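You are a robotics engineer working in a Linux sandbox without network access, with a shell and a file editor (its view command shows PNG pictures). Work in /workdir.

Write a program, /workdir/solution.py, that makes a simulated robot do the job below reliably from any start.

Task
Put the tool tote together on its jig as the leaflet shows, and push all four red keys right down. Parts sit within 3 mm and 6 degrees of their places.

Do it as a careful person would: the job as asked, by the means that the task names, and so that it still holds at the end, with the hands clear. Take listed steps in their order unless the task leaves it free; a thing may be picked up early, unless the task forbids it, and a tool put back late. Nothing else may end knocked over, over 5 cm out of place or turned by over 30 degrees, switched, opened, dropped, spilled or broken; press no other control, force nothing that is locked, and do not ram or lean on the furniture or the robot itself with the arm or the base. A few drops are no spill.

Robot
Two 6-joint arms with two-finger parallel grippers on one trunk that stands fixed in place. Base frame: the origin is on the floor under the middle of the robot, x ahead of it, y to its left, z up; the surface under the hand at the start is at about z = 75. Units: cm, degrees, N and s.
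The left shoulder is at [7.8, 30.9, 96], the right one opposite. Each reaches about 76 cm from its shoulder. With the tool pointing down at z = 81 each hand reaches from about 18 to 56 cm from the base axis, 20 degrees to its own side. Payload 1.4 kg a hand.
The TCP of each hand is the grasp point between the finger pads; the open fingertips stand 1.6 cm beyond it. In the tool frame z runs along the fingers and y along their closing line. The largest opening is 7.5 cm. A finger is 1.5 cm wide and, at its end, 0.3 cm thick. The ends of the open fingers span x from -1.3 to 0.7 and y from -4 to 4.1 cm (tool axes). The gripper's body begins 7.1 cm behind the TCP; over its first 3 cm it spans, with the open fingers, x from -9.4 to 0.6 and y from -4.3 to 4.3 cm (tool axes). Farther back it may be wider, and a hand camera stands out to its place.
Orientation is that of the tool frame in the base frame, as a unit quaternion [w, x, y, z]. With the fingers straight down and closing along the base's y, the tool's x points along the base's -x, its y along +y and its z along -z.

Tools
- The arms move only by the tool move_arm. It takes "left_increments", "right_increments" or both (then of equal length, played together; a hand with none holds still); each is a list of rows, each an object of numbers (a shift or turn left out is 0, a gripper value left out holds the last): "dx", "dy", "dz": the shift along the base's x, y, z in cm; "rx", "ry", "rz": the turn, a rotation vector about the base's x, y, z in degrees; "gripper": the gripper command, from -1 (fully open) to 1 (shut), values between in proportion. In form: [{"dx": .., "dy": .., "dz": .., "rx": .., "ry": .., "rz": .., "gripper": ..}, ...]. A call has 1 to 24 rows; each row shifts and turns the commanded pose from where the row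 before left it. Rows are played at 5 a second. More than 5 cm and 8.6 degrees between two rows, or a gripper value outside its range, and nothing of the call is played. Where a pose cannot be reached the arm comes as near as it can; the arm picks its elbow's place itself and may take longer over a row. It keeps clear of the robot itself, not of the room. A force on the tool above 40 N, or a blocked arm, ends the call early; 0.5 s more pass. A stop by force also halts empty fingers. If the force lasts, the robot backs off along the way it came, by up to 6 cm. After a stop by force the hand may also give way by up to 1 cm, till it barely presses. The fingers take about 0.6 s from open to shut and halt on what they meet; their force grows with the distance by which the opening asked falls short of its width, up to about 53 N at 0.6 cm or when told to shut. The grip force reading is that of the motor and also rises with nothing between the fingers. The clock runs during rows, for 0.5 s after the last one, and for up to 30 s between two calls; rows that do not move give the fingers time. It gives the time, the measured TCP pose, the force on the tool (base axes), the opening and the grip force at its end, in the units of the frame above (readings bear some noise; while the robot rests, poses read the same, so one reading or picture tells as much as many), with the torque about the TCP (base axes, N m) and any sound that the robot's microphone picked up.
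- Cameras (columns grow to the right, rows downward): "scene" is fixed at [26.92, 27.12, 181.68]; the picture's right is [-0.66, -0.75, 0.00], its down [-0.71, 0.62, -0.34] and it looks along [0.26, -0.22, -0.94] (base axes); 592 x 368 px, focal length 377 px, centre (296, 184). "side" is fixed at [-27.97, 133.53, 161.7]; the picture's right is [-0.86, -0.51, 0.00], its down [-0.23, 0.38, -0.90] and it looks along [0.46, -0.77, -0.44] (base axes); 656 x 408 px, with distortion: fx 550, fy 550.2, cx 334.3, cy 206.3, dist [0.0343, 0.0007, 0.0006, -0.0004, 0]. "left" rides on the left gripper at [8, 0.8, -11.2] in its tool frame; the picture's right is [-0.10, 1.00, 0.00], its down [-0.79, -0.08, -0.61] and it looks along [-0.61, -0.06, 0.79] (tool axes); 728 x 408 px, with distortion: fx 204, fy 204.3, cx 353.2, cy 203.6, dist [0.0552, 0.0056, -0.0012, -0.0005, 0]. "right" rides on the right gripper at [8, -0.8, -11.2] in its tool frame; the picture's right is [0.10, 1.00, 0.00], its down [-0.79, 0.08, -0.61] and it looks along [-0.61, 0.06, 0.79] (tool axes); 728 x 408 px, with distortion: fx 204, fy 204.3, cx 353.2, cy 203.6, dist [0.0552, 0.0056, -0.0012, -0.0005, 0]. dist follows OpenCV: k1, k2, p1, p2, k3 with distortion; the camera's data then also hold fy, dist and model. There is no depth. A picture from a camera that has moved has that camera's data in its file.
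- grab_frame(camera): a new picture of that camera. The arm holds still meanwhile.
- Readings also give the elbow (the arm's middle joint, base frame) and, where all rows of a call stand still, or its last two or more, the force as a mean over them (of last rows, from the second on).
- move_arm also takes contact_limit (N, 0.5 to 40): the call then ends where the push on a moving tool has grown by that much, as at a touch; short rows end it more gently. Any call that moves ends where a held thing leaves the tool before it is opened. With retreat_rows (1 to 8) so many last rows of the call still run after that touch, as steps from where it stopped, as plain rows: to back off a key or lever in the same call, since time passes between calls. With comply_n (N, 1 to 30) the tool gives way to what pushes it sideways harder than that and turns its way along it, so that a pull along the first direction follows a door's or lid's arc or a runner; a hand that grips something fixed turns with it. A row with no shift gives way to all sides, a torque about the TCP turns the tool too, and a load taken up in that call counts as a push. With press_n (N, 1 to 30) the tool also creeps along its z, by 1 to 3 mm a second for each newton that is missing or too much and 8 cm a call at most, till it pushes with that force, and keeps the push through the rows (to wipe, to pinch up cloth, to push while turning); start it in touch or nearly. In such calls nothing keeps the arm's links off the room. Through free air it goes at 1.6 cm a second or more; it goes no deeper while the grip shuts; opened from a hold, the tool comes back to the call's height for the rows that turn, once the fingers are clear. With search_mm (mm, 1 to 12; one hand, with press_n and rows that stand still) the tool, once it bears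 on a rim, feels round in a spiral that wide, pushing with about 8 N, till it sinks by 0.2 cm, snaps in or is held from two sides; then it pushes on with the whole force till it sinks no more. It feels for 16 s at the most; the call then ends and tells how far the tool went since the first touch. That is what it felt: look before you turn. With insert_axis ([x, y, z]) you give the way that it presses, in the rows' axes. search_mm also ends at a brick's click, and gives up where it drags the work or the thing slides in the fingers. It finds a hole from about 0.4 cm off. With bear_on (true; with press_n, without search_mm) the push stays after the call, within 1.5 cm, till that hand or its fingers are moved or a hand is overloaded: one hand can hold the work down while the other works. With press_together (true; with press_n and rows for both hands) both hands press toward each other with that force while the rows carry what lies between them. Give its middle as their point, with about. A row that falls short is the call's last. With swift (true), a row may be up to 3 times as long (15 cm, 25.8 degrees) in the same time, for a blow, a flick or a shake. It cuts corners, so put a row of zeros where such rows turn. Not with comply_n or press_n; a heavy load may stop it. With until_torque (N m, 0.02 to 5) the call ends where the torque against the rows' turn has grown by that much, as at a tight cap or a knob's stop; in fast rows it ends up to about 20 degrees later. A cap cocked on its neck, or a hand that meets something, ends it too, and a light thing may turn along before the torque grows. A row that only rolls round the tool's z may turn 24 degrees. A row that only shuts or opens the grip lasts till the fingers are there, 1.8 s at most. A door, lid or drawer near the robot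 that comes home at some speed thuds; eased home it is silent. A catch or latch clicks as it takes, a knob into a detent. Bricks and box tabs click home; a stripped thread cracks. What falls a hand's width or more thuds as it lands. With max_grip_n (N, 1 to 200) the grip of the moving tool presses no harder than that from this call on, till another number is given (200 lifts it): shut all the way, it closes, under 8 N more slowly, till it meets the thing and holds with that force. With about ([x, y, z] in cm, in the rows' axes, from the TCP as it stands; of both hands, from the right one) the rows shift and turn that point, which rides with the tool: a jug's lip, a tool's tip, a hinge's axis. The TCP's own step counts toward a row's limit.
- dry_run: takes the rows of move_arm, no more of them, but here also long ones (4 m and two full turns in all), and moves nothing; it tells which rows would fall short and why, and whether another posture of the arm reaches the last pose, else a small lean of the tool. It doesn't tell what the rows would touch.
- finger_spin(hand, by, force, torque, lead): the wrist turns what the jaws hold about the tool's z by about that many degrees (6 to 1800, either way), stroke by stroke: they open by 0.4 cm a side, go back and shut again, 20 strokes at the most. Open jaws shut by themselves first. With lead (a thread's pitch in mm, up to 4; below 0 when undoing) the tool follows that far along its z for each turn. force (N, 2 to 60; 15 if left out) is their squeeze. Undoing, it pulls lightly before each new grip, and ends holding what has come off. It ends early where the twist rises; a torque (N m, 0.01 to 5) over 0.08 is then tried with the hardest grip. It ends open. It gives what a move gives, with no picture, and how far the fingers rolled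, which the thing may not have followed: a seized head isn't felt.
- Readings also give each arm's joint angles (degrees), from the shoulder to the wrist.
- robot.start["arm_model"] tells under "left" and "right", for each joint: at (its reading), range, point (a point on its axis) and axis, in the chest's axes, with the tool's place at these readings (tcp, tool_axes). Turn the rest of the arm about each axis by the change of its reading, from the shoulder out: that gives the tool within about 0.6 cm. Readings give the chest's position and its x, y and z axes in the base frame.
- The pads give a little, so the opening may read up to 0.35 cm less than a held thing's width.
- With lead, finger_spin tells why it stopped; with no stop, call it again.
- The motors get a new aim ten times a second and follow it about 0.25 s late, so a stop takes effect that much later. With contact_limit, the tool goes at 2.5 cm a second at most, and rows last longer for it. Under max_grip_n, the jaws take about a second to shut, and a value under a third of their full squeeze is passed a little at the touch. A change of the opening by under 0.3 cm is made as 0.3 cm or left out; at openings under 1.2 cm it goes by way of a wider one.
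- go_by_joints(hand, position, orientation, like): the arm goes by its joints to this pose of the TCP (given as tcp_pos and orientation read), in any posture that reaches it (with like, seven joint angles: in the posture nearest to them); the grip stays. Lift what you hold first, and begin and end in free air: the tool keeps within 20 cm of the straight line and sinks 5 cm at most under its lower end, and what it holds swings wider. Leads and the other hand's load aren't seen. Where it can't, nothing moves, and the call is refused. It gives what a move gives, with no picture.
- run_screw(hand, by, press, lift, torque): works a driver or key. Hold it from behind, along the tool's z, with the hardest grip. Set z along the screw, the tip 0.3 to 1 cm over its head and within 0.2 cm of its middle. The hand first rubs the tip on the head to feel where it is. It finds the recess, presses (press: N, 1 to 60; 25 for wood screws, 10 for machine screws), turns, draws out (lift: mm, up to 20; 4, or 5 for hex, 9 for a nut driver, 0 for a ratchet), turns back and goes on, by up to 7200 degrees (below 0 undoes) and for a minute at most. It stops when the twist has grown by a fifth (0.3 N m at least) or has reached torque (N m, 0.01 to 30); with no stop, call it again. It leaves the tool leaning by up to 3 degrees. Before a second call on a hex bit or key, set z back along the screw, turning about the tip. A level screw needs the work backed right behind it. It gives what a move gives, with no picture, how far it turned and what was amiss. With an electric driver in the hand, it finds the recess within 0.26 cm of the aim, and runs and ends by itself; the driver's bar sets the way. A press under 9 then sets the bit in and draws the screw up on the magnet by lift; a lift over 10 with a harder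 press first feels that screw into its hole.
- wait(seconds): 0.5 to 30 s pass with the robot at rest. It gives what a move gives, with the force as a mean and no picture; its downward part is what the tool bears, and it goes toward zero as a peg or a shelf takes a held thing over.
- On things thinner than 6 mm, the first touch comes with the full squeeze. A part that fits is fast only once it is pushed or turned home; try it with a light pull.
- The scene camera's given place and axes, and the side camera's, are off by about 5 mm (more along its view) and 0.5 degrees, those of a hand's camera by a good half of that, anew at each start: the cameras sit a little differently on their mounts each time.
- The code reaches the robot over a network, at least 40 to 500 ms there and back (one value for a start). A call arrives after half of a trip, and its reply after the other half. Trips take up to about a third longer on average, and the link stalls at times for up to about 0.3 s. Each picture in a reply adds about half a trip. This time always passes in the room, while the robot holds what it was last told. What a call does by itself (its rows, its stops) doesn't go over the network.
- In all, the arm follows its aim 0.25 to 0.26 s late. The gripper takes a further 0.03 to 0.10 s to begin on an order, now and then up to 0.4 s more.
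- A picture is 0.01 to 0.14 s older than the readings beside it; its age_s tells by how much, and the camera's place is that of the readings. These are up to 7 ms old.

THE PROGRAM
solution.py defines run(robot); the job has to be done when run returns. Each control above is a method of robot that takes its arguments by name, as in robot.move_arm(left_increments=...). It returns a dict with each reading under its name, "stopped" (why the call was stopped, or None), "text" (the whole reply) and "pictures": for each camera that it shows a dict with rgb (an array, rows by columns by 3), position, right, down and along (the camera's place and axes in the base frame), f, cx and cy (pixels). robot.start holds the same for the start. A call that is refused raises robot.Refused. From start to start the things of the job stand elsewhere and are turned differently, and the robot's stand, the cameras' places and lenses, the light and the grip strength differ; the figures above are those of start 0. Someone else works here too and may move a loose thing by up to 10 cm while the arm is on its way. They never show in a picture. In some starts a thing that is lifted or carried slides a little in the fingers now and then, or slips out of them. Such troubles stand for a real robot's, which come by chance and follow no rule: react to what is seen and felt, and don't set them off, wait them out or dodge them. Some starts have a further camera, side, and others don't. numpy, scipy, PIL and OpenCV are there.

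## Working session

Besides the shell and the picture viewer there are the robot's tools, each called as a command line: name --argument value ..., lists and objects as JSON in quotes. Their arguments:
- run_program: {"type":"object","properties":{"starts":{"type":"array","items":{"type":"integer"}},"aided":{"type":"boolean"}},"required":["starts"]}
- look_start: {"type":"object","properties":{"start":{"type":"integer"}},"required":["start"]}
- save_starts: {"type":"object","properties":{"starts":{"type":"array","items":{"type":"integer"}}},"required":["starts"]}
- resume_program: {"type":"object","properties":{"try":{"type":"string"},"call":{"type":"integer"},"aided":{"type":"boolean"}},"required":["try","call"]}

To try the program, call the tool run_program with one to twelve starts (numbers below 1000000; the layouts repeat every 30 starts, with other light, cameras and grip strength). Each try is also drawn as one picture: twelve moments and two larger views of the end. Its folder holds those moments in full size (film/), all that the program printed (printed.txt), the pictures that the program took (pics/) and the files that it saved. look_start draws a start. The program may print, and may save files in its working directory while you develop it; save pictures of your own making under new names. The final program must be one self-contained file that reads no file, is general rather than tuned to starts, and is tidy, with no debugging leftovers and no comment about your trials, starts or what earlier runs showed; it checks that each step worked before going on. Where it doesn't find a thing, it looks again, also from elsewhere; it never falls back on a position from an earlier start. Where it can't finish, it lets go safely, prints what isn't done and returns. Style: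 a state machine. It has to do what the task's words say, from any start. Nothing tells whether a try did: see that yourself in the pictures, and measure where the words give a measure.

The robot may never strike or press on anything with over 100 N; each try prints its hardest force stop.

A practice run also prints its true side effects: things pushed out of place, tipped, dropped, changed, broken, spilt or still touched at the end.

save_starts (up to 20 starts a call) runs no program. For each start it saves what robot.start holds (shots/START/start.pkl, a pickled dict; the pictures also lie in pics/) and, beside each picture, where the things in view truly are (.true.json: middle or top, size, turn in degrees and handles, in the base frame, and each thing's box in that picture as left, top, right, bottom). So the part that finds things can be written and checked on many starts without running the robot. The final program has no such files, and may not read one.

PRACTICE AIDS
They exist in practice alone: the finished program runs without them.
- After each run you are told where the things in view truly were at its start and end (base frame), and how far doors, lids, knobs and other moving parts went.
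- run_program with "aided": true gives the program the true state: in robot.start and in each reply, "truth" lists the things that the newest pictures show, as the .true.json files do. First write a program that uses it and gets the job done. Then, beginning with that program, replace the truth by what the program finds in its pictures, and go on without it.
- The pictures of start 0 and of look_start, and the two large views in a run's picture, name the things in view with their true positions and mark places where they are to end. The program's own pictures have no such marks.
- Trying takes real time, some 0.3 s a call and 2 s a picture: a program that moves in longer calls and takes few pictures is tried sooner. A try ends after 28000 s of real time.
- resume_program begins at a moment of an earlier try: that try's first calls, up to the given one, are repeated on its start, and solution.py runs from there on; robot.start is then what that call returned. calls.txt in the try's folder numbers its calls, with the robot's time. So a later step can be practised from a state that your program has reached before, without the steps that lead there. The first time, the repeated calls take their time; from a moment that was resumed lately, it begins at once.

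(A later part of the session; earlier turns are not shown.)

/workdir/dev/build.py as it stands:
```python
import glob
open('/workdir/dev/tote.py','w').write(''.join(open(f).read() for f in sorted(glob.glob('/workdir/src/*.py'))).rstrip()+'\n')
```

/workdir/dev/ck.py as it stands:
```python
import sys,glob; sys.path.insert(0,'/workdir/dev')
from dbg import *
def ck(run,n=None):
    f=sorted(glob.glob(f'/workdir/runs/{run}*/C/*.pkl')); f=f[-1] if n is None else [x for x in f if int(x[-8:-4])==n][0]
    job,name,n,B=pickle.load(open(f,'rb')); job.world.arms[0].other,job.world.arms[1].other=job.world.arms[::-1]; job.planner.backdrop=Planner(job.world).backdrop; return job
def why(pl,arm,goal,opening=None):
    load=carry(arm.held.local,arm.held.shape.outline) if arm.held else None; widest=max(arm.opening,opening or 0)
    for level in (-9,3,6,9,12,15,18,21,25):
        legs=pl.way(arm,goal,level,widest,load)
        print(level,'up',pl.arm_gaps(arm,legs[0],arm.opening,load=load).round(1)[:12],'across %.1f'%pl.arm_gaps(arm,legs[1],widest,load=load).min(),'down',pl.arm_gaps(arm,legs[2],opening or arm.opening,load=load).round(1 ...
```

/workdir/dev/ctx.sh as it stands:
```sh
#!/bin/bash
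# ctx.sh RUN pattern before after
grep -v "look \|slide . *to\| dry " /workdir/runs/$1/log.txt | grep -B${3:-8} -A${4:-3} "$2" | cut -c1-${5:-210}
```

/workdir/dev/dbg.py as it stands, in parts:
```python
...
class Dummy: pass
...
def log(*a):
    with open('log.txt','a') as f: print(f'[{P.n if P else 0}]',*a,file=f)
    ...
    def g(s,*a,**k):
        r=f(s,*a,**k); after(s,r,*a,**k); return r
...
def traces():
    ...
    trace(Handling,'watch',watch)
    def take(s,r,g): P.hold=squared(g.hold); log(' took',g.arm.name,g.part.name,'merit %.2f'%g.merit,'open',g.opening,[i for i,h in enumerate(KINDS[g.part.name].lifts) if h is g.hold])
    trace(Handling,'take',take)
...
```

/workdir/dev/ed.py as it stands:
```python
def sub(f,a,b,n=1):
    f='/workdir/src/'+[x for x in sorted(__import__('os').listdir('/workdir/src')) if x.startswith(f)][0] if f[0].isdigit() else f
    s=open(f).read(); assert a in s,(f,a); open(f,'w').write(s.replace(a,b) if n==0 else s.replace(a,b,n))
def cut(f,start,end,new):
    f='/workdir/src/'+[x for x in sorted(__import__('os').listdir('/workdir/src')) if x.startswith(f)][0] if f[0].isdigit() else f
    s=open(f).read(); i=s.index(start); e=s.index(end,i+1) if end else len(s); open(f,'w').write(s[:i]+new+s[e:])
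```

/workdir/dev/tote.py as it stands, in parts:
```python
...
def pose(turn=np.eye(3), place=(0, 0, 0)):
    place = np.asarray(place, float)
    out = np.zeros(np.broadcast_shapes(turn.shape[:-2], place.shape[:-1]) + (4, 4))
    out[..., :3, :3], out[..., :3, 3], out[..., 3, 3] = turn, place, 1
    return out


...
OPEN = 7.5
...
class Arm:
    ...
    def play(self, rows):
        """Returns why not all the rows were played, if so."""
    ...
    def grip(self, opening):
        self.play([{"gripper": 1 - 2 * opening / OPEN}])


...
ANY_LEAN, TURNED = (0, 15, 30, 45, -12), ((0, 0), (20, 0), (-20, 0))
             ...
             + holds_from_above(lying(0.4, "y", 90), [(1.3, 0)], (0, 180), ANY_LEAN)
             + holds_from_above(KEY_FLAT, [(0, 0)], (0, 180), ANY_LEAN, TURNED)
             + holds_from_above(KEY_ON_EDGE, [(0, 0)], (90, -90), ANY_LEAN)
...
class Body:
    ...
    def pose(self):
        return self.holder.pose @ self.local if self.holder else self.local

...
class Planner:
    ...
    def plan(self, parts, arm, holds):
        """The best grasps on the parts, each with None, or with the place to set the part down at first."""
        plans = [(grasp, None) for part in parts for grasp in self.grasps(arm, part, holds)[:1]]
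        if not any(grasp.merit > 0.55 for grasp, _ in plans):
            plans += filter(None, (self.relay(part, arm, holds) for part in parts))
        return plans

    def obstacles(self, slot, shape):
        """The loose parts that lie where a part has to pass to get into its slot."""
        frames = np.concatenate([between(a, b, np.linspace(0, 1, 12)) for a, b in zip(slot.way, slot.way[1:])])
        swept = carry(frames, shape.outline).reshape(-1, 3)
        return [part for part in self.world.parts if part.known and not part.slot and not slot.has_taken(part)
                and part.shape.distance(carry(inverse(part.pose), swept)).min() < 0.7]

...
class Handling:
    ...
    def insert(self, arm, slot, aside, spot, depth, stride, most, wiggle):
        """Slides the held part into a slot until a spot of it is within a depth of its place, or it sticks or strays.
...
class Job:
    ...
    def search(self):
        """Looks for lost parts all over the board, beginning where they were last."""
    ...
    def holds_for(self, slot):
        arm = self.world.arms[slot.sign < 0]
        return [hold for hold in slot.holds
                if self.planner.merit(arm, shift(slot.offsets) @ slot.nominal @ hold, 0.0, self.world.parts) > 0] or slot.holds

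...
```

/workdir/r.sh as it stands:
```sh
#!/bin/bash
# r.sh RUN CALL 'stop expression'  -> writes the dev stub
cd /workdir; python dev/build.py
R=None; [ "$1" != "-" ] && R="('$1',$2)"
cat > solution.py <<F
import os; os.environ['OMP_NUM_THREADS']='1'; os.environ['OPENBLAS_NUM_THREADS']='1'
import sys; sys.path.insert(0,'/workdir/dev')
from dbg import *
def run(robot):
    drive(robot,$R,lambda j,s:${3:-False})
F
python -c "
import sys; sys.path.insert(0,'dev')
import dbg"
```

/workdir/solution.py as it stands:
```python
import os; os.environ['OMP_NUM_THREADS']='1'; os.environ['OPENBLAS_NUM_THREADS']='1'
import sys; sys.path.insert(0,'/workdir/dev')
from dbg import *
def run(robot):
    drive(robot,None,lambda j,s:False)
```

```bash
cd /workdir && sed -n '/== fit_divider right/,/== release right div/p' runs/043_start28/log.txt | grep -v "look \|slide . *to\| dry " | cut -c1-190 | head -70; dev/ctx.sh 043_start28 "no way to take the handle" 7 8
```

```text
[526] == fit_divider right divider t=840
[529]  travel r (-12.40 -17.21 17.15) miss (-0.30 -0.11 0.05 | -0.1 0.4 -0.3) room 14
[529]  observer (-16.50 -14.19 29.52)
[530]  recapture right divider False 0.53 0
[531]  watch divider at (-0.50 0.19 6.28 | 0.5 0.7 -0.1) inhand (0.54 0.03 -0.15 | -0.5 0.4 -0.2) true(-0.6 -3.3 12.5 y-1 t1) est-true(0.13 0.05 -0.02)
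[537]  recapture right divider False 0.57 0
[538]  watch divider at (-0.12 -0.02 5.45 | 0.1 -0.2 -0.1) inhand (0.59 0.03 -0.22 | -0.5 0.0 -0.0) true(-0.2 -3.5 11.6 y-1 t1) est-true(0.06 0.07 0.05)
[543]  recapture right divider False 0.53 0
[544]  watch divider at (-0.06 0.01 5.40 | 0.2 -0.5 0.1) inhand (0.59 0.03 -0.23 | -0.5 -0.4 0.1) true(-0.1 -3.5 11.6 y-1 t1) est-true(0.01 0.10 -0.00)
[545]  stroke f [-0. -0. -0.]  to (0.00 0.00 4.80 |  at (0.18 -0.13 5.01 | -0.5 -0.4 0.4) F [-1.  2. -0.]
[546]  stroke f [-0. -0. -0.]  to (0.00 0.00 4.41 |  at (0.26 -0.23 4.88 | -0.6 -0.6 0.3) F [0. 2. 0.]
[547]  stroke f [-0. -0. -1.] W to (0.00 0.00 4.28 |  at (0.40 -0.11 4.77 | -0.5 -1.0 0.4) F [ 2. -3.  2.]
[548]  stroke f [-0. -0. -2.] W to (0.00 0.00 4.17 |  at (0.37 -0.11 4.70 | -0.3 -0.9 0.5) F [-1.  1.  2.]
[549]  stroke f [-0. -0. -3.] W to (0.00 0.00 4.10 |  at (0.36 -0.11 4.68 | -0.3 -1.3 0.2) F [ 1. -2.  4.]
[550]  recapture right divider False 0.63 0
[551]  watch divider at (0.47 -0.12 4.69 | -0.1 -2.6 0.2) inhand (0.69 0.03 -0.14 | -0.7 -1.7 0.3) true(0.3 -3.6 11.0 y-1 t2) est-true(0.04 0.08 -0.11)
[551] ## right divider, fit_divider: the divider has missed the way in
[551] == recover right divider t=869
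[554]  watch divider at (0.58 -0.17 4.67 | -0.2 -3.2 0.4) inhand (0.69 0.02 -0.13 | -0.7 -1.8 0.4) true(0.4 -3.6 11.0 y-1 t3) est-true(0.02 0.04 -0.13)
[554] == fit_divider right divider t=872
[557]  travel r (-12.40 -17.21 17.15) miss (0.05 -0.04 0.03 | -0.0 -0.2 0.2) room 13
[557]  observer (-16.71 -14.20 29.57)
[558]  recapture right divider False 0.64 0
[559]  watch divider at (0.58 -0.15 4.68 | -0.0 -3.4 0.3) inhand (0.69 0.02 -0.14 | -0.7 -2.0 0.5) true(0.4 -3.6 11.0 y-1 t3) est-true(0.02 0.05 -0.12)
[565]  recapture right divider False 0.65 0
[566]  watch divider at (-0.08 0.06 5.30 | 0.2 -0.1 0.1) inhand (0.69 0.03 -0.13 | -0.9 -2.3 0.6) true(-0.2 -3.4 11.6 y-1 t1) est-true(0.11 0.05 -0.10)
[567]  stroke f [-0. -0. -0.]  to (0.00 0.00 4.70 |  at (0.02 -0.10 4.83 | -0.2 -0.4 0.0) F [-1. -0.  2.]
[568]  stroke f [-0. -0. -0.]  to (0.00 0.00 4.23 |  at (0.06 -0.08 4.78 | -0.1 -0.4 -0.0) F [ 1. -1.  4.]
[569]  stroke f [-0. -0. -1.] W to (0.00 0.00 4.18 |  at (0.01 -0.11 4.73 | -0.0 -0.3 -0.3) F [-4.  5.  1.]
[570]  stroke f [-0. -0. -2.] W to (0.00 0.00 4.13 |  at (-0.05 0.01 4.64 | 0.1 -0.4 -0.3) F [-3.  3.  2.]
[571]  stroke f [-0. -0. -3.] W to (0.00 0.00 4.05 |  at (-0.01 0.01 4.64 | 0.1 -0.4 -0.3) F [ 1. -2.  3.]
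[573]  watch divider at (-0.00 -0.05 4.75 | 0.1 -0.6 -0.3) inhand (0.69 0.02 -0.12 | -0.9 -2.3 0.7) true(-0.1 -3.6 11.1 y-1 t1) est-true(0.07 0.15 -0.15)
[574]  stroke f [-0. -0. -0.]  to (0.00 0.00 4.15 |  at (0.01 -0.10 4.81 | -0.2 -0.6 -0.1) F [ 1. -1.  4.]
[575]  stroke f [-0. -0. -1.] W to (0.00 0.00 4.21 |  at (0.03 -0.04 4.80 | -0.1 -0.7 -0.3) F [-1.  1.  2.]
[576]  stroke f [-0. -0. -2.] W to (0.00 0.00 4.20 |  at (-0.01 -0.05 4.80 | 0.1 -0.4 -0.1) F [ 1. -2.  4.]
[577]  stroke f [-0. -0. -3.] W to (0.00 0.00 4.20 |  at (-0.03 -0.04 4.69 | -0.1 -0.5 -0.1) F [-3.  3.  3.]
[579]  watch divider at (-0.03 -0.05 4.75 | -0.1 -0.3 -0.2) inhand (0.70 0.02 -0.12 | -1.0 -2.1 0.7) true(-0.1 -3.5 11.1 y-1 t1) est-true(0.05 0.05 -0.15)
[579] ## right divider, fit_divider: the divider does not go in
[579] == recover right divider t=906
[582]  watch divider at (-0.02 -0.05 4.75 | -0.3 -0.5 -0.2) inhand (0.70 0.02 -0.12 | -1.0 -2.1 0.7) true(-0.1 -3.5 11.1 y-1 t1) est-true(0.06 0.05 -0.15)
[582] == fit_divider right divider t=908
[582]  observer None
[583]  watch divider at (-0.02 -0.05 4.75 | -0.2 -0.5 -0.3) inhand (0.70 0.02 -0.11 | -1.0 -2.1 0.7) true(-0.1 -3.5 11.1 y-1 t1) est-true(0.06 0.05 -0.15)
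[589]  watch divider at (-0.10 0.03 5.23 | 0.3 0.2 -0.2) inhand (0.69 0.02 -0.11 | -1.0 -2.1 0.8) true(-0.1 -3.5 11.6 y-1 t1) est-true(0.01 0.11 -0.17)
[594]  watch divider at (-0.08 0.03 5.24 | -0.1 0.3 -0.1) inhand (0.69 0.02 -0.11 | -1.0 -2.0 0.8) true(-0.1 -3.5 11.6 y-1 t2) est-true(0.03 0.13 -0.16)
[595]  stroke f [-0. -0. -0.]  to (0.00 0.00 4.64 |  at (-0.02 0.03 4.53 | 0.1 -0.1 0.0) F [ 0. -1.  0.]
[596]  stroke f [-0. -0. -0.]  to (0.00 0.00 4.05 |  at (0.00 0.04 3.98 | 0.1 -0.2 -0.0) F [-0.  1. -0.]
[597]  watch divider at (0.06 0.05 4.09 | 0.1 -0.2 -0.1) inhand (0.69 0.02 -0.11 | -1.0 -2.0 0.8) true(0.0 -3.5 10.4 y-1 t1) est-true(0.04 0.13 -0.11)
[598]  stroke f [-0. -0. -0.]  to (0.00 0.00 3.49 |  at (0.04 0.01 3.68 | -0.2 -0.2 -0.1) F [-0.  0.  1.]
[599]  stroke f [-0. -0. -0.]  to (0.00 0.00 3.08 |  at (0.04 -0.03 3.34 | -0.2 -0.1 -0.0) F [-0.  1.  1.]
[600]  stroke f [-0. -0. -0.]  to (0.00 0.00 2.74 |  at (0.00 -0.04 2.88 | -0.0 -0.1 -0.1) F [-1.  1.  0.]
[601]  stroke f [-0. -0. -0.]  to (0.00 0.00 2.28 |  at (0.03 -0.06 2.40 | -0.1 -0.2 -0.2) F [ 1. -1.  1.]
[602]  stroke f [-0. -0. -0.]  to (0.00 0.00 1.80 |  at (0.04 -0.04 2.35 | -0.1 -0.2 -0.0) F [-0. -0.  1.]
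[603]  stroke f [-0. -0. -1.] W to (0.00 0.00 1.75 |  at (0.03 0.11 1.60 | 0.2 -0.2 0.2) F [ 4. -6. -0.]
[604]  stroke f [-0. -0. -0.]  to (0.00 0.00 1.00 |  at (0.05 0.06 1.43 | 0.0 -0.2 -0.1) F [-1.  0.  0.]
[605]  stroke f [-0. -0. -1.] W to (0.00 0.00 0.83 |  at (0.03 0.17 0.84 | 0.2 -0.1 0.1) F [-3.  2.  0.]
[606]  stroke f [-0. -0. -0.]  to (0.00 0.00 0.24 |  at (0.04 0.01 0.70 | 0.2 -0.5 -0.0) F [ 1. -1.  2.]
[607]  stroke f [-0. -0. -1.] W to (0.00 0.00 0.10 |  at (0.00 0.16 -0.13 | 0.4 -0.1 -0.0) F [ 1. -2.  0.]
[608]  watch divider at (0.03 0.13 -0.14 | 0.3 -0.1 -0.1) inhand (0.69 0.01 -0.12 | -1.0 -2.0 0.8) true(-0.1 -3.3 6.3 y-1 t1) est-true(0.13 0.03 -0.24)
[608] == release right divider t=942
[665]  grip l 1.9 -> 1.89
[668] == check_fit left divider t=1023 (0.03 0.16 -0.16 | -0.4 -0.2 -0.8) true(0.0 3.6 6.2 y-1 t0) est-true(0.02 0.08 -0.16)
[668] == next_slot left divider t=1023 (0.03 0.16 -0.16 | -0.4 -0.2 -0.8) true(0.0 3.6 6.2 y-1 t0) est-true(0.02 0.08 -0.16)
[668] == fetch handle t=1023
[670]  travel r (-22.72 -47.91 27.04) miss (0.09 -0.19 0.05 | 0.1 0.1 0.0) room 6
[674]  travel l (-1.24 50.01 10.91) miss (-0.10 -0.01 0.20 | 0.1 -0.1 0.5) room 5
[675]  find handle (-1.62 42.64 0.81) [0.   0.01 1.  ] yaw 179 true(-1.7 42.6 0.8 y-1 t0) est-true(0.08 0.04 0.01)
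[675] ## handle, fetch: no way to take the handle
[675] == recover handle t=1038
[677] == next_slot handle t=1043
[677] == fetch handle t=1043
[679]  travel l (-1.22 49.62 11.41) miss (-0.12 0.00 -0.23 | -0.2 0.1 -0.0) room 4
[680]  find handle (-1.62 42.66 0.81) [0. 0. 1.] yaw 179 true(-1.7 42.6 0.8 y-1 t0) est-true(0.08 0.06 0.01)
[680] == fetch handle t=1045
[683]  travel l (-3.71 42.69 4.40) miss (0.17 0.11 -0.01 | -0.1 -0.1 0.3) room 49
[684]  confirm handle (-1.66 42.65 0.82) true(-1.7 42.6 0.8 y-1 t0) est-true(0.04 0.05 0.02)
```

```bash
cd /workdir && cat > dev/t1.py <<'E'
import sys; sys.path.insert(0,'dev')
from ck import *
import tote as T, numpy as np
np.set_printoptions(precision=2,suppress=True,linewidth=200)
for call in (668,677,680):
    j=ck('043_start28',call)
    slot,arm=j.slot,j.arm
    parts=[p for p in j.world.parts if p.name=='handle']
    print(call,[(p.name,p.known,p.pose[:3,3]) for p in j.world.parts if not p.slot])
    print('obst',j.planner.obstacles(slot,parts[0].shape),len(j.holds_for(slot)),[ (g.merit,pl is None) for g,pl in j.planner.plan(parts,arm,j.holds_for(slot))], len(j.planner.failed))
E
python dev/t1.py; cat > dev/t3.py <<'E'
import re,glob,collections
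c=collections.Counter()
for f in sorted(glob.glob('runs/0[2-9]*/log.txt')):
    s=open(f).read()
    for m in re.finditer(r'took \w+ key merit [\d.]+ open ([\d.]+)',s): c[round(float(m[1]))]+=1
    for m in re.finditer(r'grip \w 0 -> ([\d.]+)\n.*grip \w ([\d.]+) ->.*\n.*did not close on the (\w+)',s): print(f,m.groups())
print(c)
E
python dev/t3.py
```

```text
668 [('handle', True, array([-1.65, 42.95,  0.47])), ('key', True, array([-5.22, 37.25,  0.67])), ('key', True, array([-5.27, 24.9 ,  0.66]))]
obst [] 3 [] 3
677 [('handle', True, array([-1.64, 42.63,  0.82])), ('key', True, array([-5.22, 37.25,  0.67])), ('key', True, array([-5.27, 24.9 ,  0.66]))]
obst [] 3 [(np.float64(1.0), True)] 3
680 [('handle', True, array([-1.62, 42.66,  0.81])), ('key', True, array([-5.22, 37.25,  0.67])), ('key', True, array([-5.27, 24.9 ,  0.66]))]
obst [] 3 [(np.float64(1.0), True)] 3
runs/022_start2/log.txt ('0.0', '3.2', 'side')
runs/022_start2/log.txt ('0.0', '3.2', 'side')
runs/022_start2/log.txt ('0.0', '3.2', 'side')
runs/022_start2/log.txt ('0.0', '3.2', 'side')
runs/022_start2/log.txt ('0.0', '3.2', 'side')
runs/022_start2/log.txt ('0.0', '3.2', 'side')
runs/022_start2/log.txt ('0.0', '3.2', 'side')
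runs/022_start2/log.txt ('0.0', '3.2', 'side')
runs/022_start2/log.txt ('0.0', '3.2', 'side')
runs/022_start2/log.txt ('0.0', '3.2', 'side')
runs/022_start25/log.txt ('2.07', '3.2', 'key')
runs/030_start13/log.txt ('0.0', '3.6', 'key')
runs/035_start19/log.txt ('2.9', '7.4', 'key')
runs/037_start19/log.txt ('2.9', '7.4', 'key')
runs/043_start11/log.txt ('2.91', '7.5', 'key')
runs/043_start28/log.txt ('2.08', '3.24', 'key')
Counter({4: 129, 7: 16, 3: 6})
```

```bash
cd /workdir && cat > dev/t4.py <<'E'
import sys,re,glob; sys.path.insert(0,'dev')
from ck import *
import tote as T, numpy as np
np.set_printoptions(precision=2,suppress=True,linewidth=200)
for f in sorted(glob.glob('runs/0[3-9]*/log.txt')):
    L=open(f).read().split('\n'); last=None
    for i,l in enumerate(L):
        m=re.match(r'\[(\d+)\] == fetch',l)
        if m: last=int(m[1])
        ok=re.search(r'took \w+ key merit [\d.]+ open (7\.|6\.)',l); bad=re.search(r'grip \w 0 -> 2\.(9|89)',l)
        if ok or bad:
            try:
                j=ck(f.split('/')[1],last); slot=j.slot
                parts=[p for p in j.world.parts if p.name=='key' and p.known and not p.slot]
                plans=j.planner.plan(parts,j.arm,j.holds_for(slot))
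                g,pl=max(plans,key=lambda plan: plan[0].merit+0.3*(plan[0].part is j.inspected))
                pads=g.hold@T.CONTACT
                print(f[5:16],last,'OK ' if ok else 'BAD',g.opening,'y',pads[:3,1],'z',pads[:3,2],'merit %.2f'%g.merit)
            except Exception as e: print(f,last,'OK' if ok else 'BAD',repr(e)[:50])
E
python dev/t4.py
```

```text
030_start10 876 OK  7.4 y [ 0.  0. -1.] z [-0.21 -0.98 -0.  ] merit 0.98
030_start13 687 OK  7.4 y [ 0.  0. -1.] z [ 0. -1. -0.] merit 0.81
030_start13 794 OK  7.4 y [ 0.  0. -1.] z [ 0. -1. -0.] merit 0.59
030_start21 212 OK  7.4 y [-0.34  0.   -0.94] z [ 0. -1. -0.] merit 0.97
035_start10 156 OK  7.4 y [ 0.  0. -1.] z [ 0. -1. -0.] merit 0.90
035_start10 717 OK  7.4 y [ 0.  0. -1.] z [ 0. -1. -0.] merit 0.98
035_start19 27 BAD 7.4 y [-0. -0.  1.] z [-0.26 -0.97 -0.  ] merit 0.58
035_start5/ 653 OK  7.4 y [-0. -0.  1.] z [-0. -1. -0.] merit 0.98
035_start5/ 740 OK  7.4 y [ 0.  0. -1.] z [ 0. -1. -0.] merit 0.98
037_start19 30 BAD 7.4 y [-0. -0.  1.] z [-0.26 -0.97 -0.  ] merit 0.58
043_start11 713 BAD 7.4 y [ 0.34  0.   -0.94] z [ 0.47 -0.87  0.17] merit 0.96
043_start12 616 OK  7.4 y [ 0.  0. -1.] z [ 0. -1. -0.] merit 0.98
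043_start21 623 OK  7.4 y [-0.34  0.   -0.94] z [ 0. -1. -0.] merit 0.97
043_start28 214 BAD 7.4 y [ 0.34  0.   -0.94] z [ 0.24 -0.97  0.09] merit 0.96
043_start4/ 614 OK  7.4 y [-0. -0.  1.] z [-0. -1. -0.] merit 0.98
043_start9/ 707 OK  7.4 y [ 0.  0. -1.] z [ 0. -1. -0.] merit 0.98
```

```bash
cd /workdir && cat dev/c8.py | head -40; python - <<'E'
import sys; sys.path.insert(0,'dev')
from ed import *
sub('45','[(0, 0)], (0, 180), ANY_LEAN, TURNED)','[(0, 0)], (0, 180), (0, -12, -24), TURNED)')
sub('40','''self.play([{"gripper": 1 - 2 * opening / OPEN}])''','''self.play([{"gripper": max(1 - 2 * opening / OPEN, -1)}])''')
E
python dev/build.py; (time OMP_NUM_THREADS=1 python dev/c8.py) 2>&1 | tail -40
```

```text
"""sequential planner test"""
import sys; sys.path.insert(0,'dev')
from c6 import *
def best(j,k,parts):
    j.slot=s=j.slots[k]; arm=j.arm; pl=j.planner
    holds=[h for h in s.holds if pl.merit(arm,s.way@h,0.0,j.world.parts)>0]
    plans=pl.plan(parts,arm,holds)
    if not plans: return None,'NONE'+str([tuple(p.pose[:2,3].round()) for p in parts]).replace('np.float64','')
    g,place=max(plans,key=lambda p:p[0].merit)
    li=[i for i,h in enumerate(KINDS[g.part.name].lifts) if h is g.hold]
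    return g.part,'(%.0f,%.0f)'%tuple(g.part.pose[:2,3])+('D' if place is None else 'R%d'%li[0])+':%.1f'%g.merit
for i in (map(int,sys.argv[1:]) if len(sys.argv)>1 else range(30)):
    j=job_for(i); P_=j.world.parts; t=time.time(); out=[]
    keys=P_[8:]
    for p in keys:
        pts=carry(p.pose,p.shape.outline)
        if ((np.abs(pts[:,0])<7.4)&(pts[:,1]<17.8)).any(): out.append('clear '+best(j,3,[p])[1])
    fit(j,1,P_[1]); fit(j,2,P_[2])
    for k in (3,4,9,10,11):
        if k==9:
            for a,p in zip((5,6,7,8),(4,3,5,6)): fit(j,a,P_[p])
        p,s=best(j,k,P_[7:8] if k==9 else [q for q in keys if not q.slot]); out.append(s)
        if p: fit(j,k,p)
    print(i,*out,'%.0fs'%(time.time()-t),flush=True)
0 (-4,22)R0:1.0 (-5,35)R1:1.0 (-1,46)D:1.0 (-12,14)R23:1.0 (-6,27)R26:1.0 21s
1 (-18,23)R0:1.0 (-10,9)D:0.7 (-1,41)D:1.0 (-17,30)R0:1.0 (-4,26)R1:1.0 13s
2 (-18,26)D:1.0 (-12,17)D:1.0 (-9,46)D:1.0 (-18,22)R0:1.0 (-7,33)R20:1.0 6s
3 (-10,11)D:0.9 (-20,24)R0:1.0 (-1,41)D:1.0 (-2,33)D:0.9 (-18,29)R1:1.0 4s
4 (-10,24)D:0.9 (-18,26)R0:1.0 (-1,41)D:1.0 (-6,37)R21:1.0 (-6,22)R34:0.9 9s
5 (-10,29)D:0.9 (-15,22)R0:1.0 (-1,46)D:1.0 (-19,26)R1:1.0 (0,32)R20:1.0 10s
6 (-16,36)D:1.0 (-18,10)R1:1.0 (1,46)D:1.0 (-10,29)D:1.0 (-14,26)R61:0.8 6s
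7 (-20,20)R0:1.0 (-16,31)R5:1.0 (2,46)D:1.0 (-15,24)R20:1.0 (-7,28)R21:0.1 22s
8 (-15,16)D:0.7 (-4,23)R0:1.0 (-6,44)D:1.0 (-6,32)R20:1.0 (3,26)R26:1.0 10s
9 (-15,22)D:1.0 (-9,46)R0:1.0 (-1,41)D:1.0 (-6,24)R20:1.0 (-7,36)R1:1.0 9s
10 (-15,28)R0:1.0 (-15,19)R20:1.0 (-7,44)D:1.0 (-6,23)R20:1.0 (-6,35)R38:1.0 12s
11 (-14,22)D:0.8 (-5,25)R1:1.0 (-6,41)D:1.0 (-3,34)R0:1.0 (-11,10)R65:0.9 16s
12 (-19,16)D:1.0 (-14,24)R74:0.9 (-2,44)D:1.0 (-2,31)R20:1.0 (-6,28)R58:0.9 11s
13 (-15,29)R2:1.0 (-18,18)R1:1.0 (-1,41)D:1.0 (-7,33)R20:0.7 (-7,25)R171:0.3 17s
14 (-15,18)R8:1.0 (-6,25)R1:1.0 (2,44)D:1.0 (-17,32)R22:1.0 (-14,27)R61:0.8 16s
15 (-17,14)D:1.0 (-18,28)R0:1.0 (-8,44)D:1.0 (-14,30)R94:0.9 (-3,34)R1:1.0 10s
16 (-18,33)R20:1.0 (-16,23)R3:1.0 (-0,42)D:1.0 (-12,8)R33:1.0 (-6,28)R1:1.0 19s
17 (-17,16)R4:1.0 (-20,23)R1:1.0 (5,48)R12:0.6 (-5,36)R20:1.0 (-7,26)R21:0.6 17s
18 (-10,29)D:0.9 (-5,26)R1:1.0 (-7,42)D:1.0 (-6,31)R21:1.0 (-11,11)R55:1.0 14s
19 clear (-6,19)R172:0.6 (-16,34)D:1.0 (-3,27)R0:1.0 (-2,46)D:1.0 (-10,24)D:0.9 (-6,19)R206:0.4 11s
20 (0,26)R20:1.0 (-6,20)R58:0.9 (-5,47)D:0.9 (-2,35)R20:1.0 (-6,32)R28:1.0 18s
21 (-14,22)D:1.0 (-4,43)R1:1.0 (-15,41)D:1.0 (-6,27)R26:1.0 (-7,34)R89:0.9 12s
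22 (-18,32)R0:1.0 (-19,20)R1:1.0 (-1,41)D:1.0 (-5,29)R21:1.0 (-14,22)R121:0.8 18s
23 (-20,32)R0:1.0 (-20,22)R1:1.0 (-1,41)D:1.0 (-5,22)R10:1.0 (-10,37)R20:1.0 17s
24 (-10,15)R27:1.0 (-6,24)R58:0.8 (-8,44)D:1.0 (-6,28)R58:0.9 (-13,34)R158:0.8 24s
25 clear (-2,18)R119:0.4 (-5,35)D:0.7 (-4,26)R5:1.0 (-1,47)D:0.8 (-2,18)R98:0.9 (-13,28)R120:0.3 16s
26 (-18,32)R0:1.0 (-13,17)D:0.9 (-1,41)R9:0.9 (-4,38)R20:1.0 (-5,25)R5:1.0 13s
27 (-18,23)D:1.0 (-16,36)R0:1.0 (-1,41)D:1.0 (-15,30)D:1.0 (-7,25)R97:0.8 7s
28 (-13,14)D:0.9 (-15,26)R0:1.0 (-2,43)D:1.0 (-5,37)R1:1.0 (-4,24)R32:1.0 13s
29 clear (-6,20)R138:0.8 (-6,20)R21:1.0 (-16,26)R58:0.9 (-1,41)D:1.0 (-8,45)D:1.0 (-14,31)R61:0.9 20s

real	7m10.860s
user	7m9.944s
sys	0m0.334s
```

```bash
cd /workdir && ./r.sh - -
```

```text
(no output)
```

run_program --starts '[17,20,24,29,25,14]' --aided true

```text
start 17: the program ran to its end; ended at 1453 s after 954 calls; force stops 0; side effects: none; picture: runs/044_start17/film.png
truly, at the start (base frame, cm): tote end middle [56.5, -24.2, 83.4], turned -90.0 degrees; tote handle middle [56.3, 45.7, 76.3], turned -2.0 degrees; tote end middle [56.5, 20.2, 83.4], turned 90.0 degrees; tenon key middle [46.7, 34.2, 76.8], turned 158.0 degrees; tote side middle [51.5, -32.0, 78.6], turned 0.0 degrees; tenon key middle [44.9, 23.7, 76.8], turned -87.0 degrees; tote side middle [51.5, -38.0, 78.6], turned 180.0 degrees; tenon key middle [31.8, 21.1, 76.8], turned 179.0 degrees; tote divider middle [56.5, 27.0, 78.5], turned 0.0 degrees; tenon key middle [34.3, 13.5, 76.8], turned 128.0 degrees; tote divider middle [56.5, 32.5, 78.5], turned 0.0 degrees; tote bottom middle [51.5, -2.0, 78.7], turned -90.0 degrees; tool tote jig board middle [49.0, -2.0, 77.2], turned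 -90.0 degrees
truly, at the end (base frame, cm): tote end middle [51.4, -12.8, 83.4], turned -90.0 degrees; tote handle middle [51.5, -2.1, 88.3], turned -90.0 degrees; tote end middle [51.5, 8.7, 83.4], turned 90.0 degrees; tenon key middle [51.5, -14.3, 79.7], turned 90.0 degrees; tote side middle [46.4, -2.0, 82.4], turned 90.0 degrees; tenon key middle [51.5, -14.2, 88.9], turned 90.0 degrees; tote side middle [56.5, -2.0, 82.4], turned -90.0 degrees; tenon key middle [51.4, 10.1, 88.9], turned -90.0 degrees; tote divider middle [51.4, -5.5, 82.3], turned 0.0 degrees; tenon key middle [51.4, 10.1, 79.7], turned -90.0 degrees; tote divider middle [51.4, 1.5, 82.3], turned 0.0 degrees
right divider, fetch: something holds the left arm back
left divider, fetch: the divider is no longer where it was
left divider, fetch: no way to take the divider
right key of the handle, fit_key: the right arm was stopped: out of reach
The tote is together, with all four keys down.

start 20: the program ran to its end; ended at 1760 s after 898 calls; force stops 0; side effects: none; picture: runs/044_start20/film.png
truly, at the start (base frame, cm): tote end middle [56.5, -24.2, 83.4], turned -90.0 degrees; tote handle middle [46.7, 44.9, 76.8], turned 22.0 degrees; tote end middle [56.5, 20.2, 83.4], turned 90.0 degrees; tenon key middle [49.1, 32.8, 76.8], turned 116.0 degrees; tote side middle [51.5, -32.0, 78.6], turned 0.0 degrees; tenon key middle [45.2, 29.5, 76.8], turned 56.0 degrees; tote side middle [51.5, -38.0, 78.6], turned -180.0 degrees; tenon key middle [51.5, 23.7, 76.8], turned 144.0 degrees; tote divider middle [56.5, 27.0, 78.5], turned 0.0 degrees; tenon key middle [45.7, 18.4, 76.8], turned 20.0 degrees; tote divider middle [56.5, 32.5, 78.5], turned 0.0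 degrees; tote bottom middle [51.5, -2.0, 78.7], turned -90.0 degrees; tool tote jig board middle [49.0, -2.0, 77.2], turned -90.0 degrees
truly, at the end (base frame, cm): tote end middle [51.5, -12.8, 83.4], turned -90.0 degrees; tote handle middle [51.5, -2.1, 88.3], turned -90.0 degrees; tote end middle [51.5, 8.7, 83.4], turned 90.0 degrees; tenon key middle [51.5, 10.1, 88.9], turned -90.0 degrees; tote side middle [46.5, -2.0, 82.4], turned 90.0 degrees; tenon key middle [51.5, -14.2, 88.9], turned 90.0 degrees; tote side middle [56.5, -2.0, 82.4], turned -90.0 degrees; tenon key middle [51.5, 10.2, 79.7], turned -90.0 degrees; tote divider middle [51.5, -5.5, 82.3], turned 0.0 degrees; tenon key middle [51.5, -14.2, 79.7], turned 90.0 degrees; tote divider middle [51.5, 1.5, 82.3], turned 0.0 degrees
right key of the handle, fetch: the key has slid in the fingers
The tote is together, with all four keys down.

start 24: the program ran to its end; ended at 1568 s after 844 calls; force stops 0; side effects: none; picture: runs/044_start24/film.png
truly, at the start (base frame, cm): tote end middle [56.5, -29.2, 83.4], turned -90.0 degrees; tote handle middle [43.6, 37.4, 76.9], turned -175.0 degrees; tote end middle [56.5, 15.2, 83.4], turned 90.0 degrees; tenon key middle [38.3, 27.4, 76.8], turned -110.0 degrees; tote side middle [51.5, -37.0, 78.6], turned 0.0 degrees; tenon key middle [45.4, 20.7, 76.8], turned 1.0 degrees; tote side middle [51.5, -43.0, 78.6], turned -180.0 degrees; tenon key middle [46.0, 16.5, 76.8], turned -90.0 degrees; tote divider middle [56.5, 22.0, 78.5], turned 0.0 degrees; tenon key middle [41.5, 8.0, 76.8], turned -31.0 degrees; tote divider middle [56.5, 27.5, 78.5], turned 0.0 degrees; tote bottom middle [51.5, -7.0, 78.7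], turned -90.0 degrees; tool tote jig board middle [49.0, -7.0, 77.2], turned -90.0 degrees
truly, at the end (base frame, cm): tote end middle [51.4, -17.7, 83.4], turned -91.0 degrees; tote handle middle [51.5, -7.0, 88.3], turned 89.0 degrees; tote end middle [51.6, 3.8, 83.4], turned 89.0 degrees; tenon key middle [51.3, -19.2, 88.9], turned 90.0 degrees; tote side middle [46.5, -6.9, 82.4], turned 89.0 degrees; tenon key middle [51.3, -19.2, 79.7], turned 90.0 degrees; tote side middle [56.5, -7.0, 82.4], turned -90.0 degrees; tenon key middle [51.5, 5.2, 79.7], turned -91.0 degrees; tote divider middle [51.4, -10.5, 82.3], turned -1.0 degrees; tenon key middle [51.6, 5.2, 88.9], turned -91.0 degrees; tote divider middle [51.5, -3.5, 82.3], turned -1.0 degrees
left key of the bottom, fetch: the fingers did not close on the key
The tote is together, with all four keys down.

start 29: the program ran to its end; ended at 2360 s after 1437 calls; force stops 0; side effects: none; picture: runs/044_start29/film.png
truly, at the start (base frame, cm): tote end middle [51.5, -24.2, 83.4], turned -90.0 degrees; tote handle middle [45.5, 39.0, 76.9], turned 0.0 degrees; tote end middle [51.5, 20.2, 83.4], turned 90.0 degrees; tenon key middle [38.3, 42.7, 76.8], turned 37.0 degrees; tote side middle [46.5, -32.0, 78.6], turned 0.0 degrees; tenon key middle [32.0, 28.7, 76.8], turned 136.0 degrees; tote side middle [46.5, -38.0, 78.6], turned 180.0 degrees; tenon key middle [30.1, 24.0, 76.8], turned -85.0 degrees; tote divider middle [51.5, 27.0, 78.5], turned 0.0 degrees; tenon key middle [40.5, 18.0, 76.8], turned -98.0 degrees; tote divider middle [51.5, 32.5, 78.5], turned 0.0 degrees; tote bottom middle [46.5, -2.0, 78.7], turned -90.0 degrees; tool tote jig board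 middle [44.0, -2.0, 77.2], turned -90.0 degrees
truly, at the end (base frame, cm): tote end middle [46.4, -12.8, 83.4], turned -90.0 degrees; tote handle middle [46.5, -2.1, 88.3], turned -90.0 degrees; tote end middle [46.5, 8.8, 83.4], turned 90.0 degrees; tenon key middle [46.5, 10.1, 88.9], turned -90.0 degrees; tote side middle [41.4, -1.9, 82.4], turned 90.0 degrees; tenon key middle [46.4, -14.2, 88.9], turned 89.0 degrees; tote side middle [51.5, -1.9, 82.4], turned -90.0 degrees; tenon key middle [46.4, -14.2, 79.7], turned 90.0 degrees; tote divider middle [46.4, -5.4, 82.3], turned 0.0 degrees; tenon key middle [46.5, 10.2, 79.7], turned -90.0 degrees; tote divider middle [46.5, 1.6, 82.3], turned 0.0 degrees
right key of the handle, check_fit: the right key of the handle is not in its place
right key of the handle, fetch: no key is to be seen
right key of the handle, fetch: no key is to be seen
right key of the handle, fetch: no key is to be seen
right key of the handle, fetch: no key is to be seen
right key of the handle, fetch: no key is to be seen
right key of the handle, fetch: no key is to be seen
right key of the handle, fetch: no key is to be seen
right key of the handle, fetch: no key is to be seen
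right key of the handle, fetch: no key is to be seen
right key of the handle, fetch: no key is to be seen
Not done: right key of the handle

start 25: the program ran to its end; ended at 1335 s after 883 calls; force stops 0; side effects: none; picture: runs/044_start25/film.png
truly, at the start (base frame, cm): tote end middle [56.5, -24.2, 83.4], turned -90.0 degrees; tote handle middle [50.9, 45.1, 76.7], turned 12.0 degrees; tote end middle [56.5, 20.2, 83.4], turned 90.0 degrees; tenon key middle [46.6, 32.9, 76.8], turned -67.0 degrees; tote side middle [51.5, -32.0, 78.6], turned 0.0 degrees; tenon key middle [38.1, 26.1, 76.8], turned -81.0 degrees; tote side middle [51.5, -38.0, 78.6], turned -180.0 degrees; tenon key middle [47.9, 24.0, 76.8], turned 144.0 degrees; tote divider middle [56.5, 27.0, 78.5], turned 0.0 degrees; tenon key middle [49.0, 15.8, 76.8], turned 78.0 degrees; tote divider middle [56.5, 32.5, 78.5], turned 0.0 degrees; tote bottom middle [51.5, -2.0, 78.7], turned -90.0 degrees; tool tote jig board middle [49.0, -2.0, 77.2], turned -90.0 degrees
truly, at the end (base frame, cm): tote end middle [51.4, -12.8, 83.4], turned -91.0 degrees; tote handle middle [51.5, -2.0, 88.3], turned -91.0 degrees; tote end middle [51.6, 8.8, 83.4], turned 89.0 degrees; tenon key middle [51.6, 10.2, 79.7], turned -91.0 degrees; tote side middle [46.5, -1.9, 82.4], turned 89.0 degrees; tenon key middle [51.4, -14.2, 88.9], turned 90.0 degrees; tote side middle [56.5, -2.0, 82.4], turned -90.0 degrees; tenon key middle [51.4, -14.2, 79.7], turned 89.0 degrees; tote divider middle [51.5, -5.5, 82.3], turned -1.0 degrees; tenon key middle [51.6, 10.2, 88.9], turned -91.0 degrees; tote divider middle [51.5, 1.5, 82.3], turned -1.0 degrees
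left end, fetch: the key is no longer where it was
left divider, fit_divider: the divider does not go in
The tote is together, with all four keys down.

start 14: the program ran to its end; ended at 1878 s after 1072 calls; force stops 0; side effects: none; picture: runs/044_start14/film.png
truly, at the start (base frame, cm): tote end middle [56.5, -29.2, 83.4], turned -90.0 degrees; tote handle middle [53.7, 37.1, 76.9], turned 0.0 degrees; tote end middle [56.5, 15.2, 83.4], turned 90.0 degrees; tenon key middle [34.9, 24.9, 76.8], turned -159.0 degrees; tote side middle [51.5, -37.0, 78.6], turned 0.0 degrees; tenon key middle [37.2, 20.4, 76.8], turned 108.0 degrees; tote side middle [51.5, -43.0, 78.6], turned 180.0 degrees; tenon key middle [46.0, 17.6, 76.8], turned 146.0 degrees; tote divider middle [56.5, 22.0, 78.5], turned 0.0 degrees; tenon key middle [36.3, 11.3, 76.8], turned -142.0 degrees; tote divider middle [56.5, 27.5, 78.5], turned 0.0 degrees; tote bottom middle [51.5, -7.0, 78.7], turned -90.0 degrees; tool tote jig board middle [49.0, -7.0, 77.2], turned -90.0 degrees
truly, at the end (base frame, cm): tote end middle [51.5, -17.9, 83.4], turned -90.0 degrees; tote handle middle [51.6, -3.3, 88.3], turned -90.0 degrees; tote end middle [51.5, 3.7, 83.4], turned 90.0 degrees; tenon key middle [34.9, 24.9, 76.8], turned -159.0 degrees; tote side middle [46.5, -7.2, 82.4], turned 90.0 degrees; tenon key middle [37.2, 20.4, 76.8], turned 107.0 degrees; tote side middle [56.6, -7.2, 82.4], turned -90.0 degrees; tenon key middle [51.6, 5.1, 79.7], turned -90.0 degrees; tote divider middle [51.5, -10.7, 82.3], turned 0.0 degrees; tenon key middle [51.6, -19.3, 79.7], turned 90.0 degrees; tote divider middle [51.5, -3.7, 82.3], turned 0.0 degrees
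handle, carry_over: no clear way for the left arm
handle, carry_over: no clear way for the left arm
handle, carry_over: no clear way for the left arm
handle, relay: the left arm was stopped: out of reach
handle, push_handle: the left arm was stopped: stopped in row 12 (left hand): the held thing left the tool; the commanded pose is 
handle, fetch: no handle is to be seen
handle, fetch: no handle is to be seen
handle, fetch: the handle is no longer where it was
handle, fetch: no handle is to be seen
handle, fetch: no handle is to be seen
handle, fetch: the handle is no longer where it was
Not done: handle, left key of the handle, right key of the handle
```

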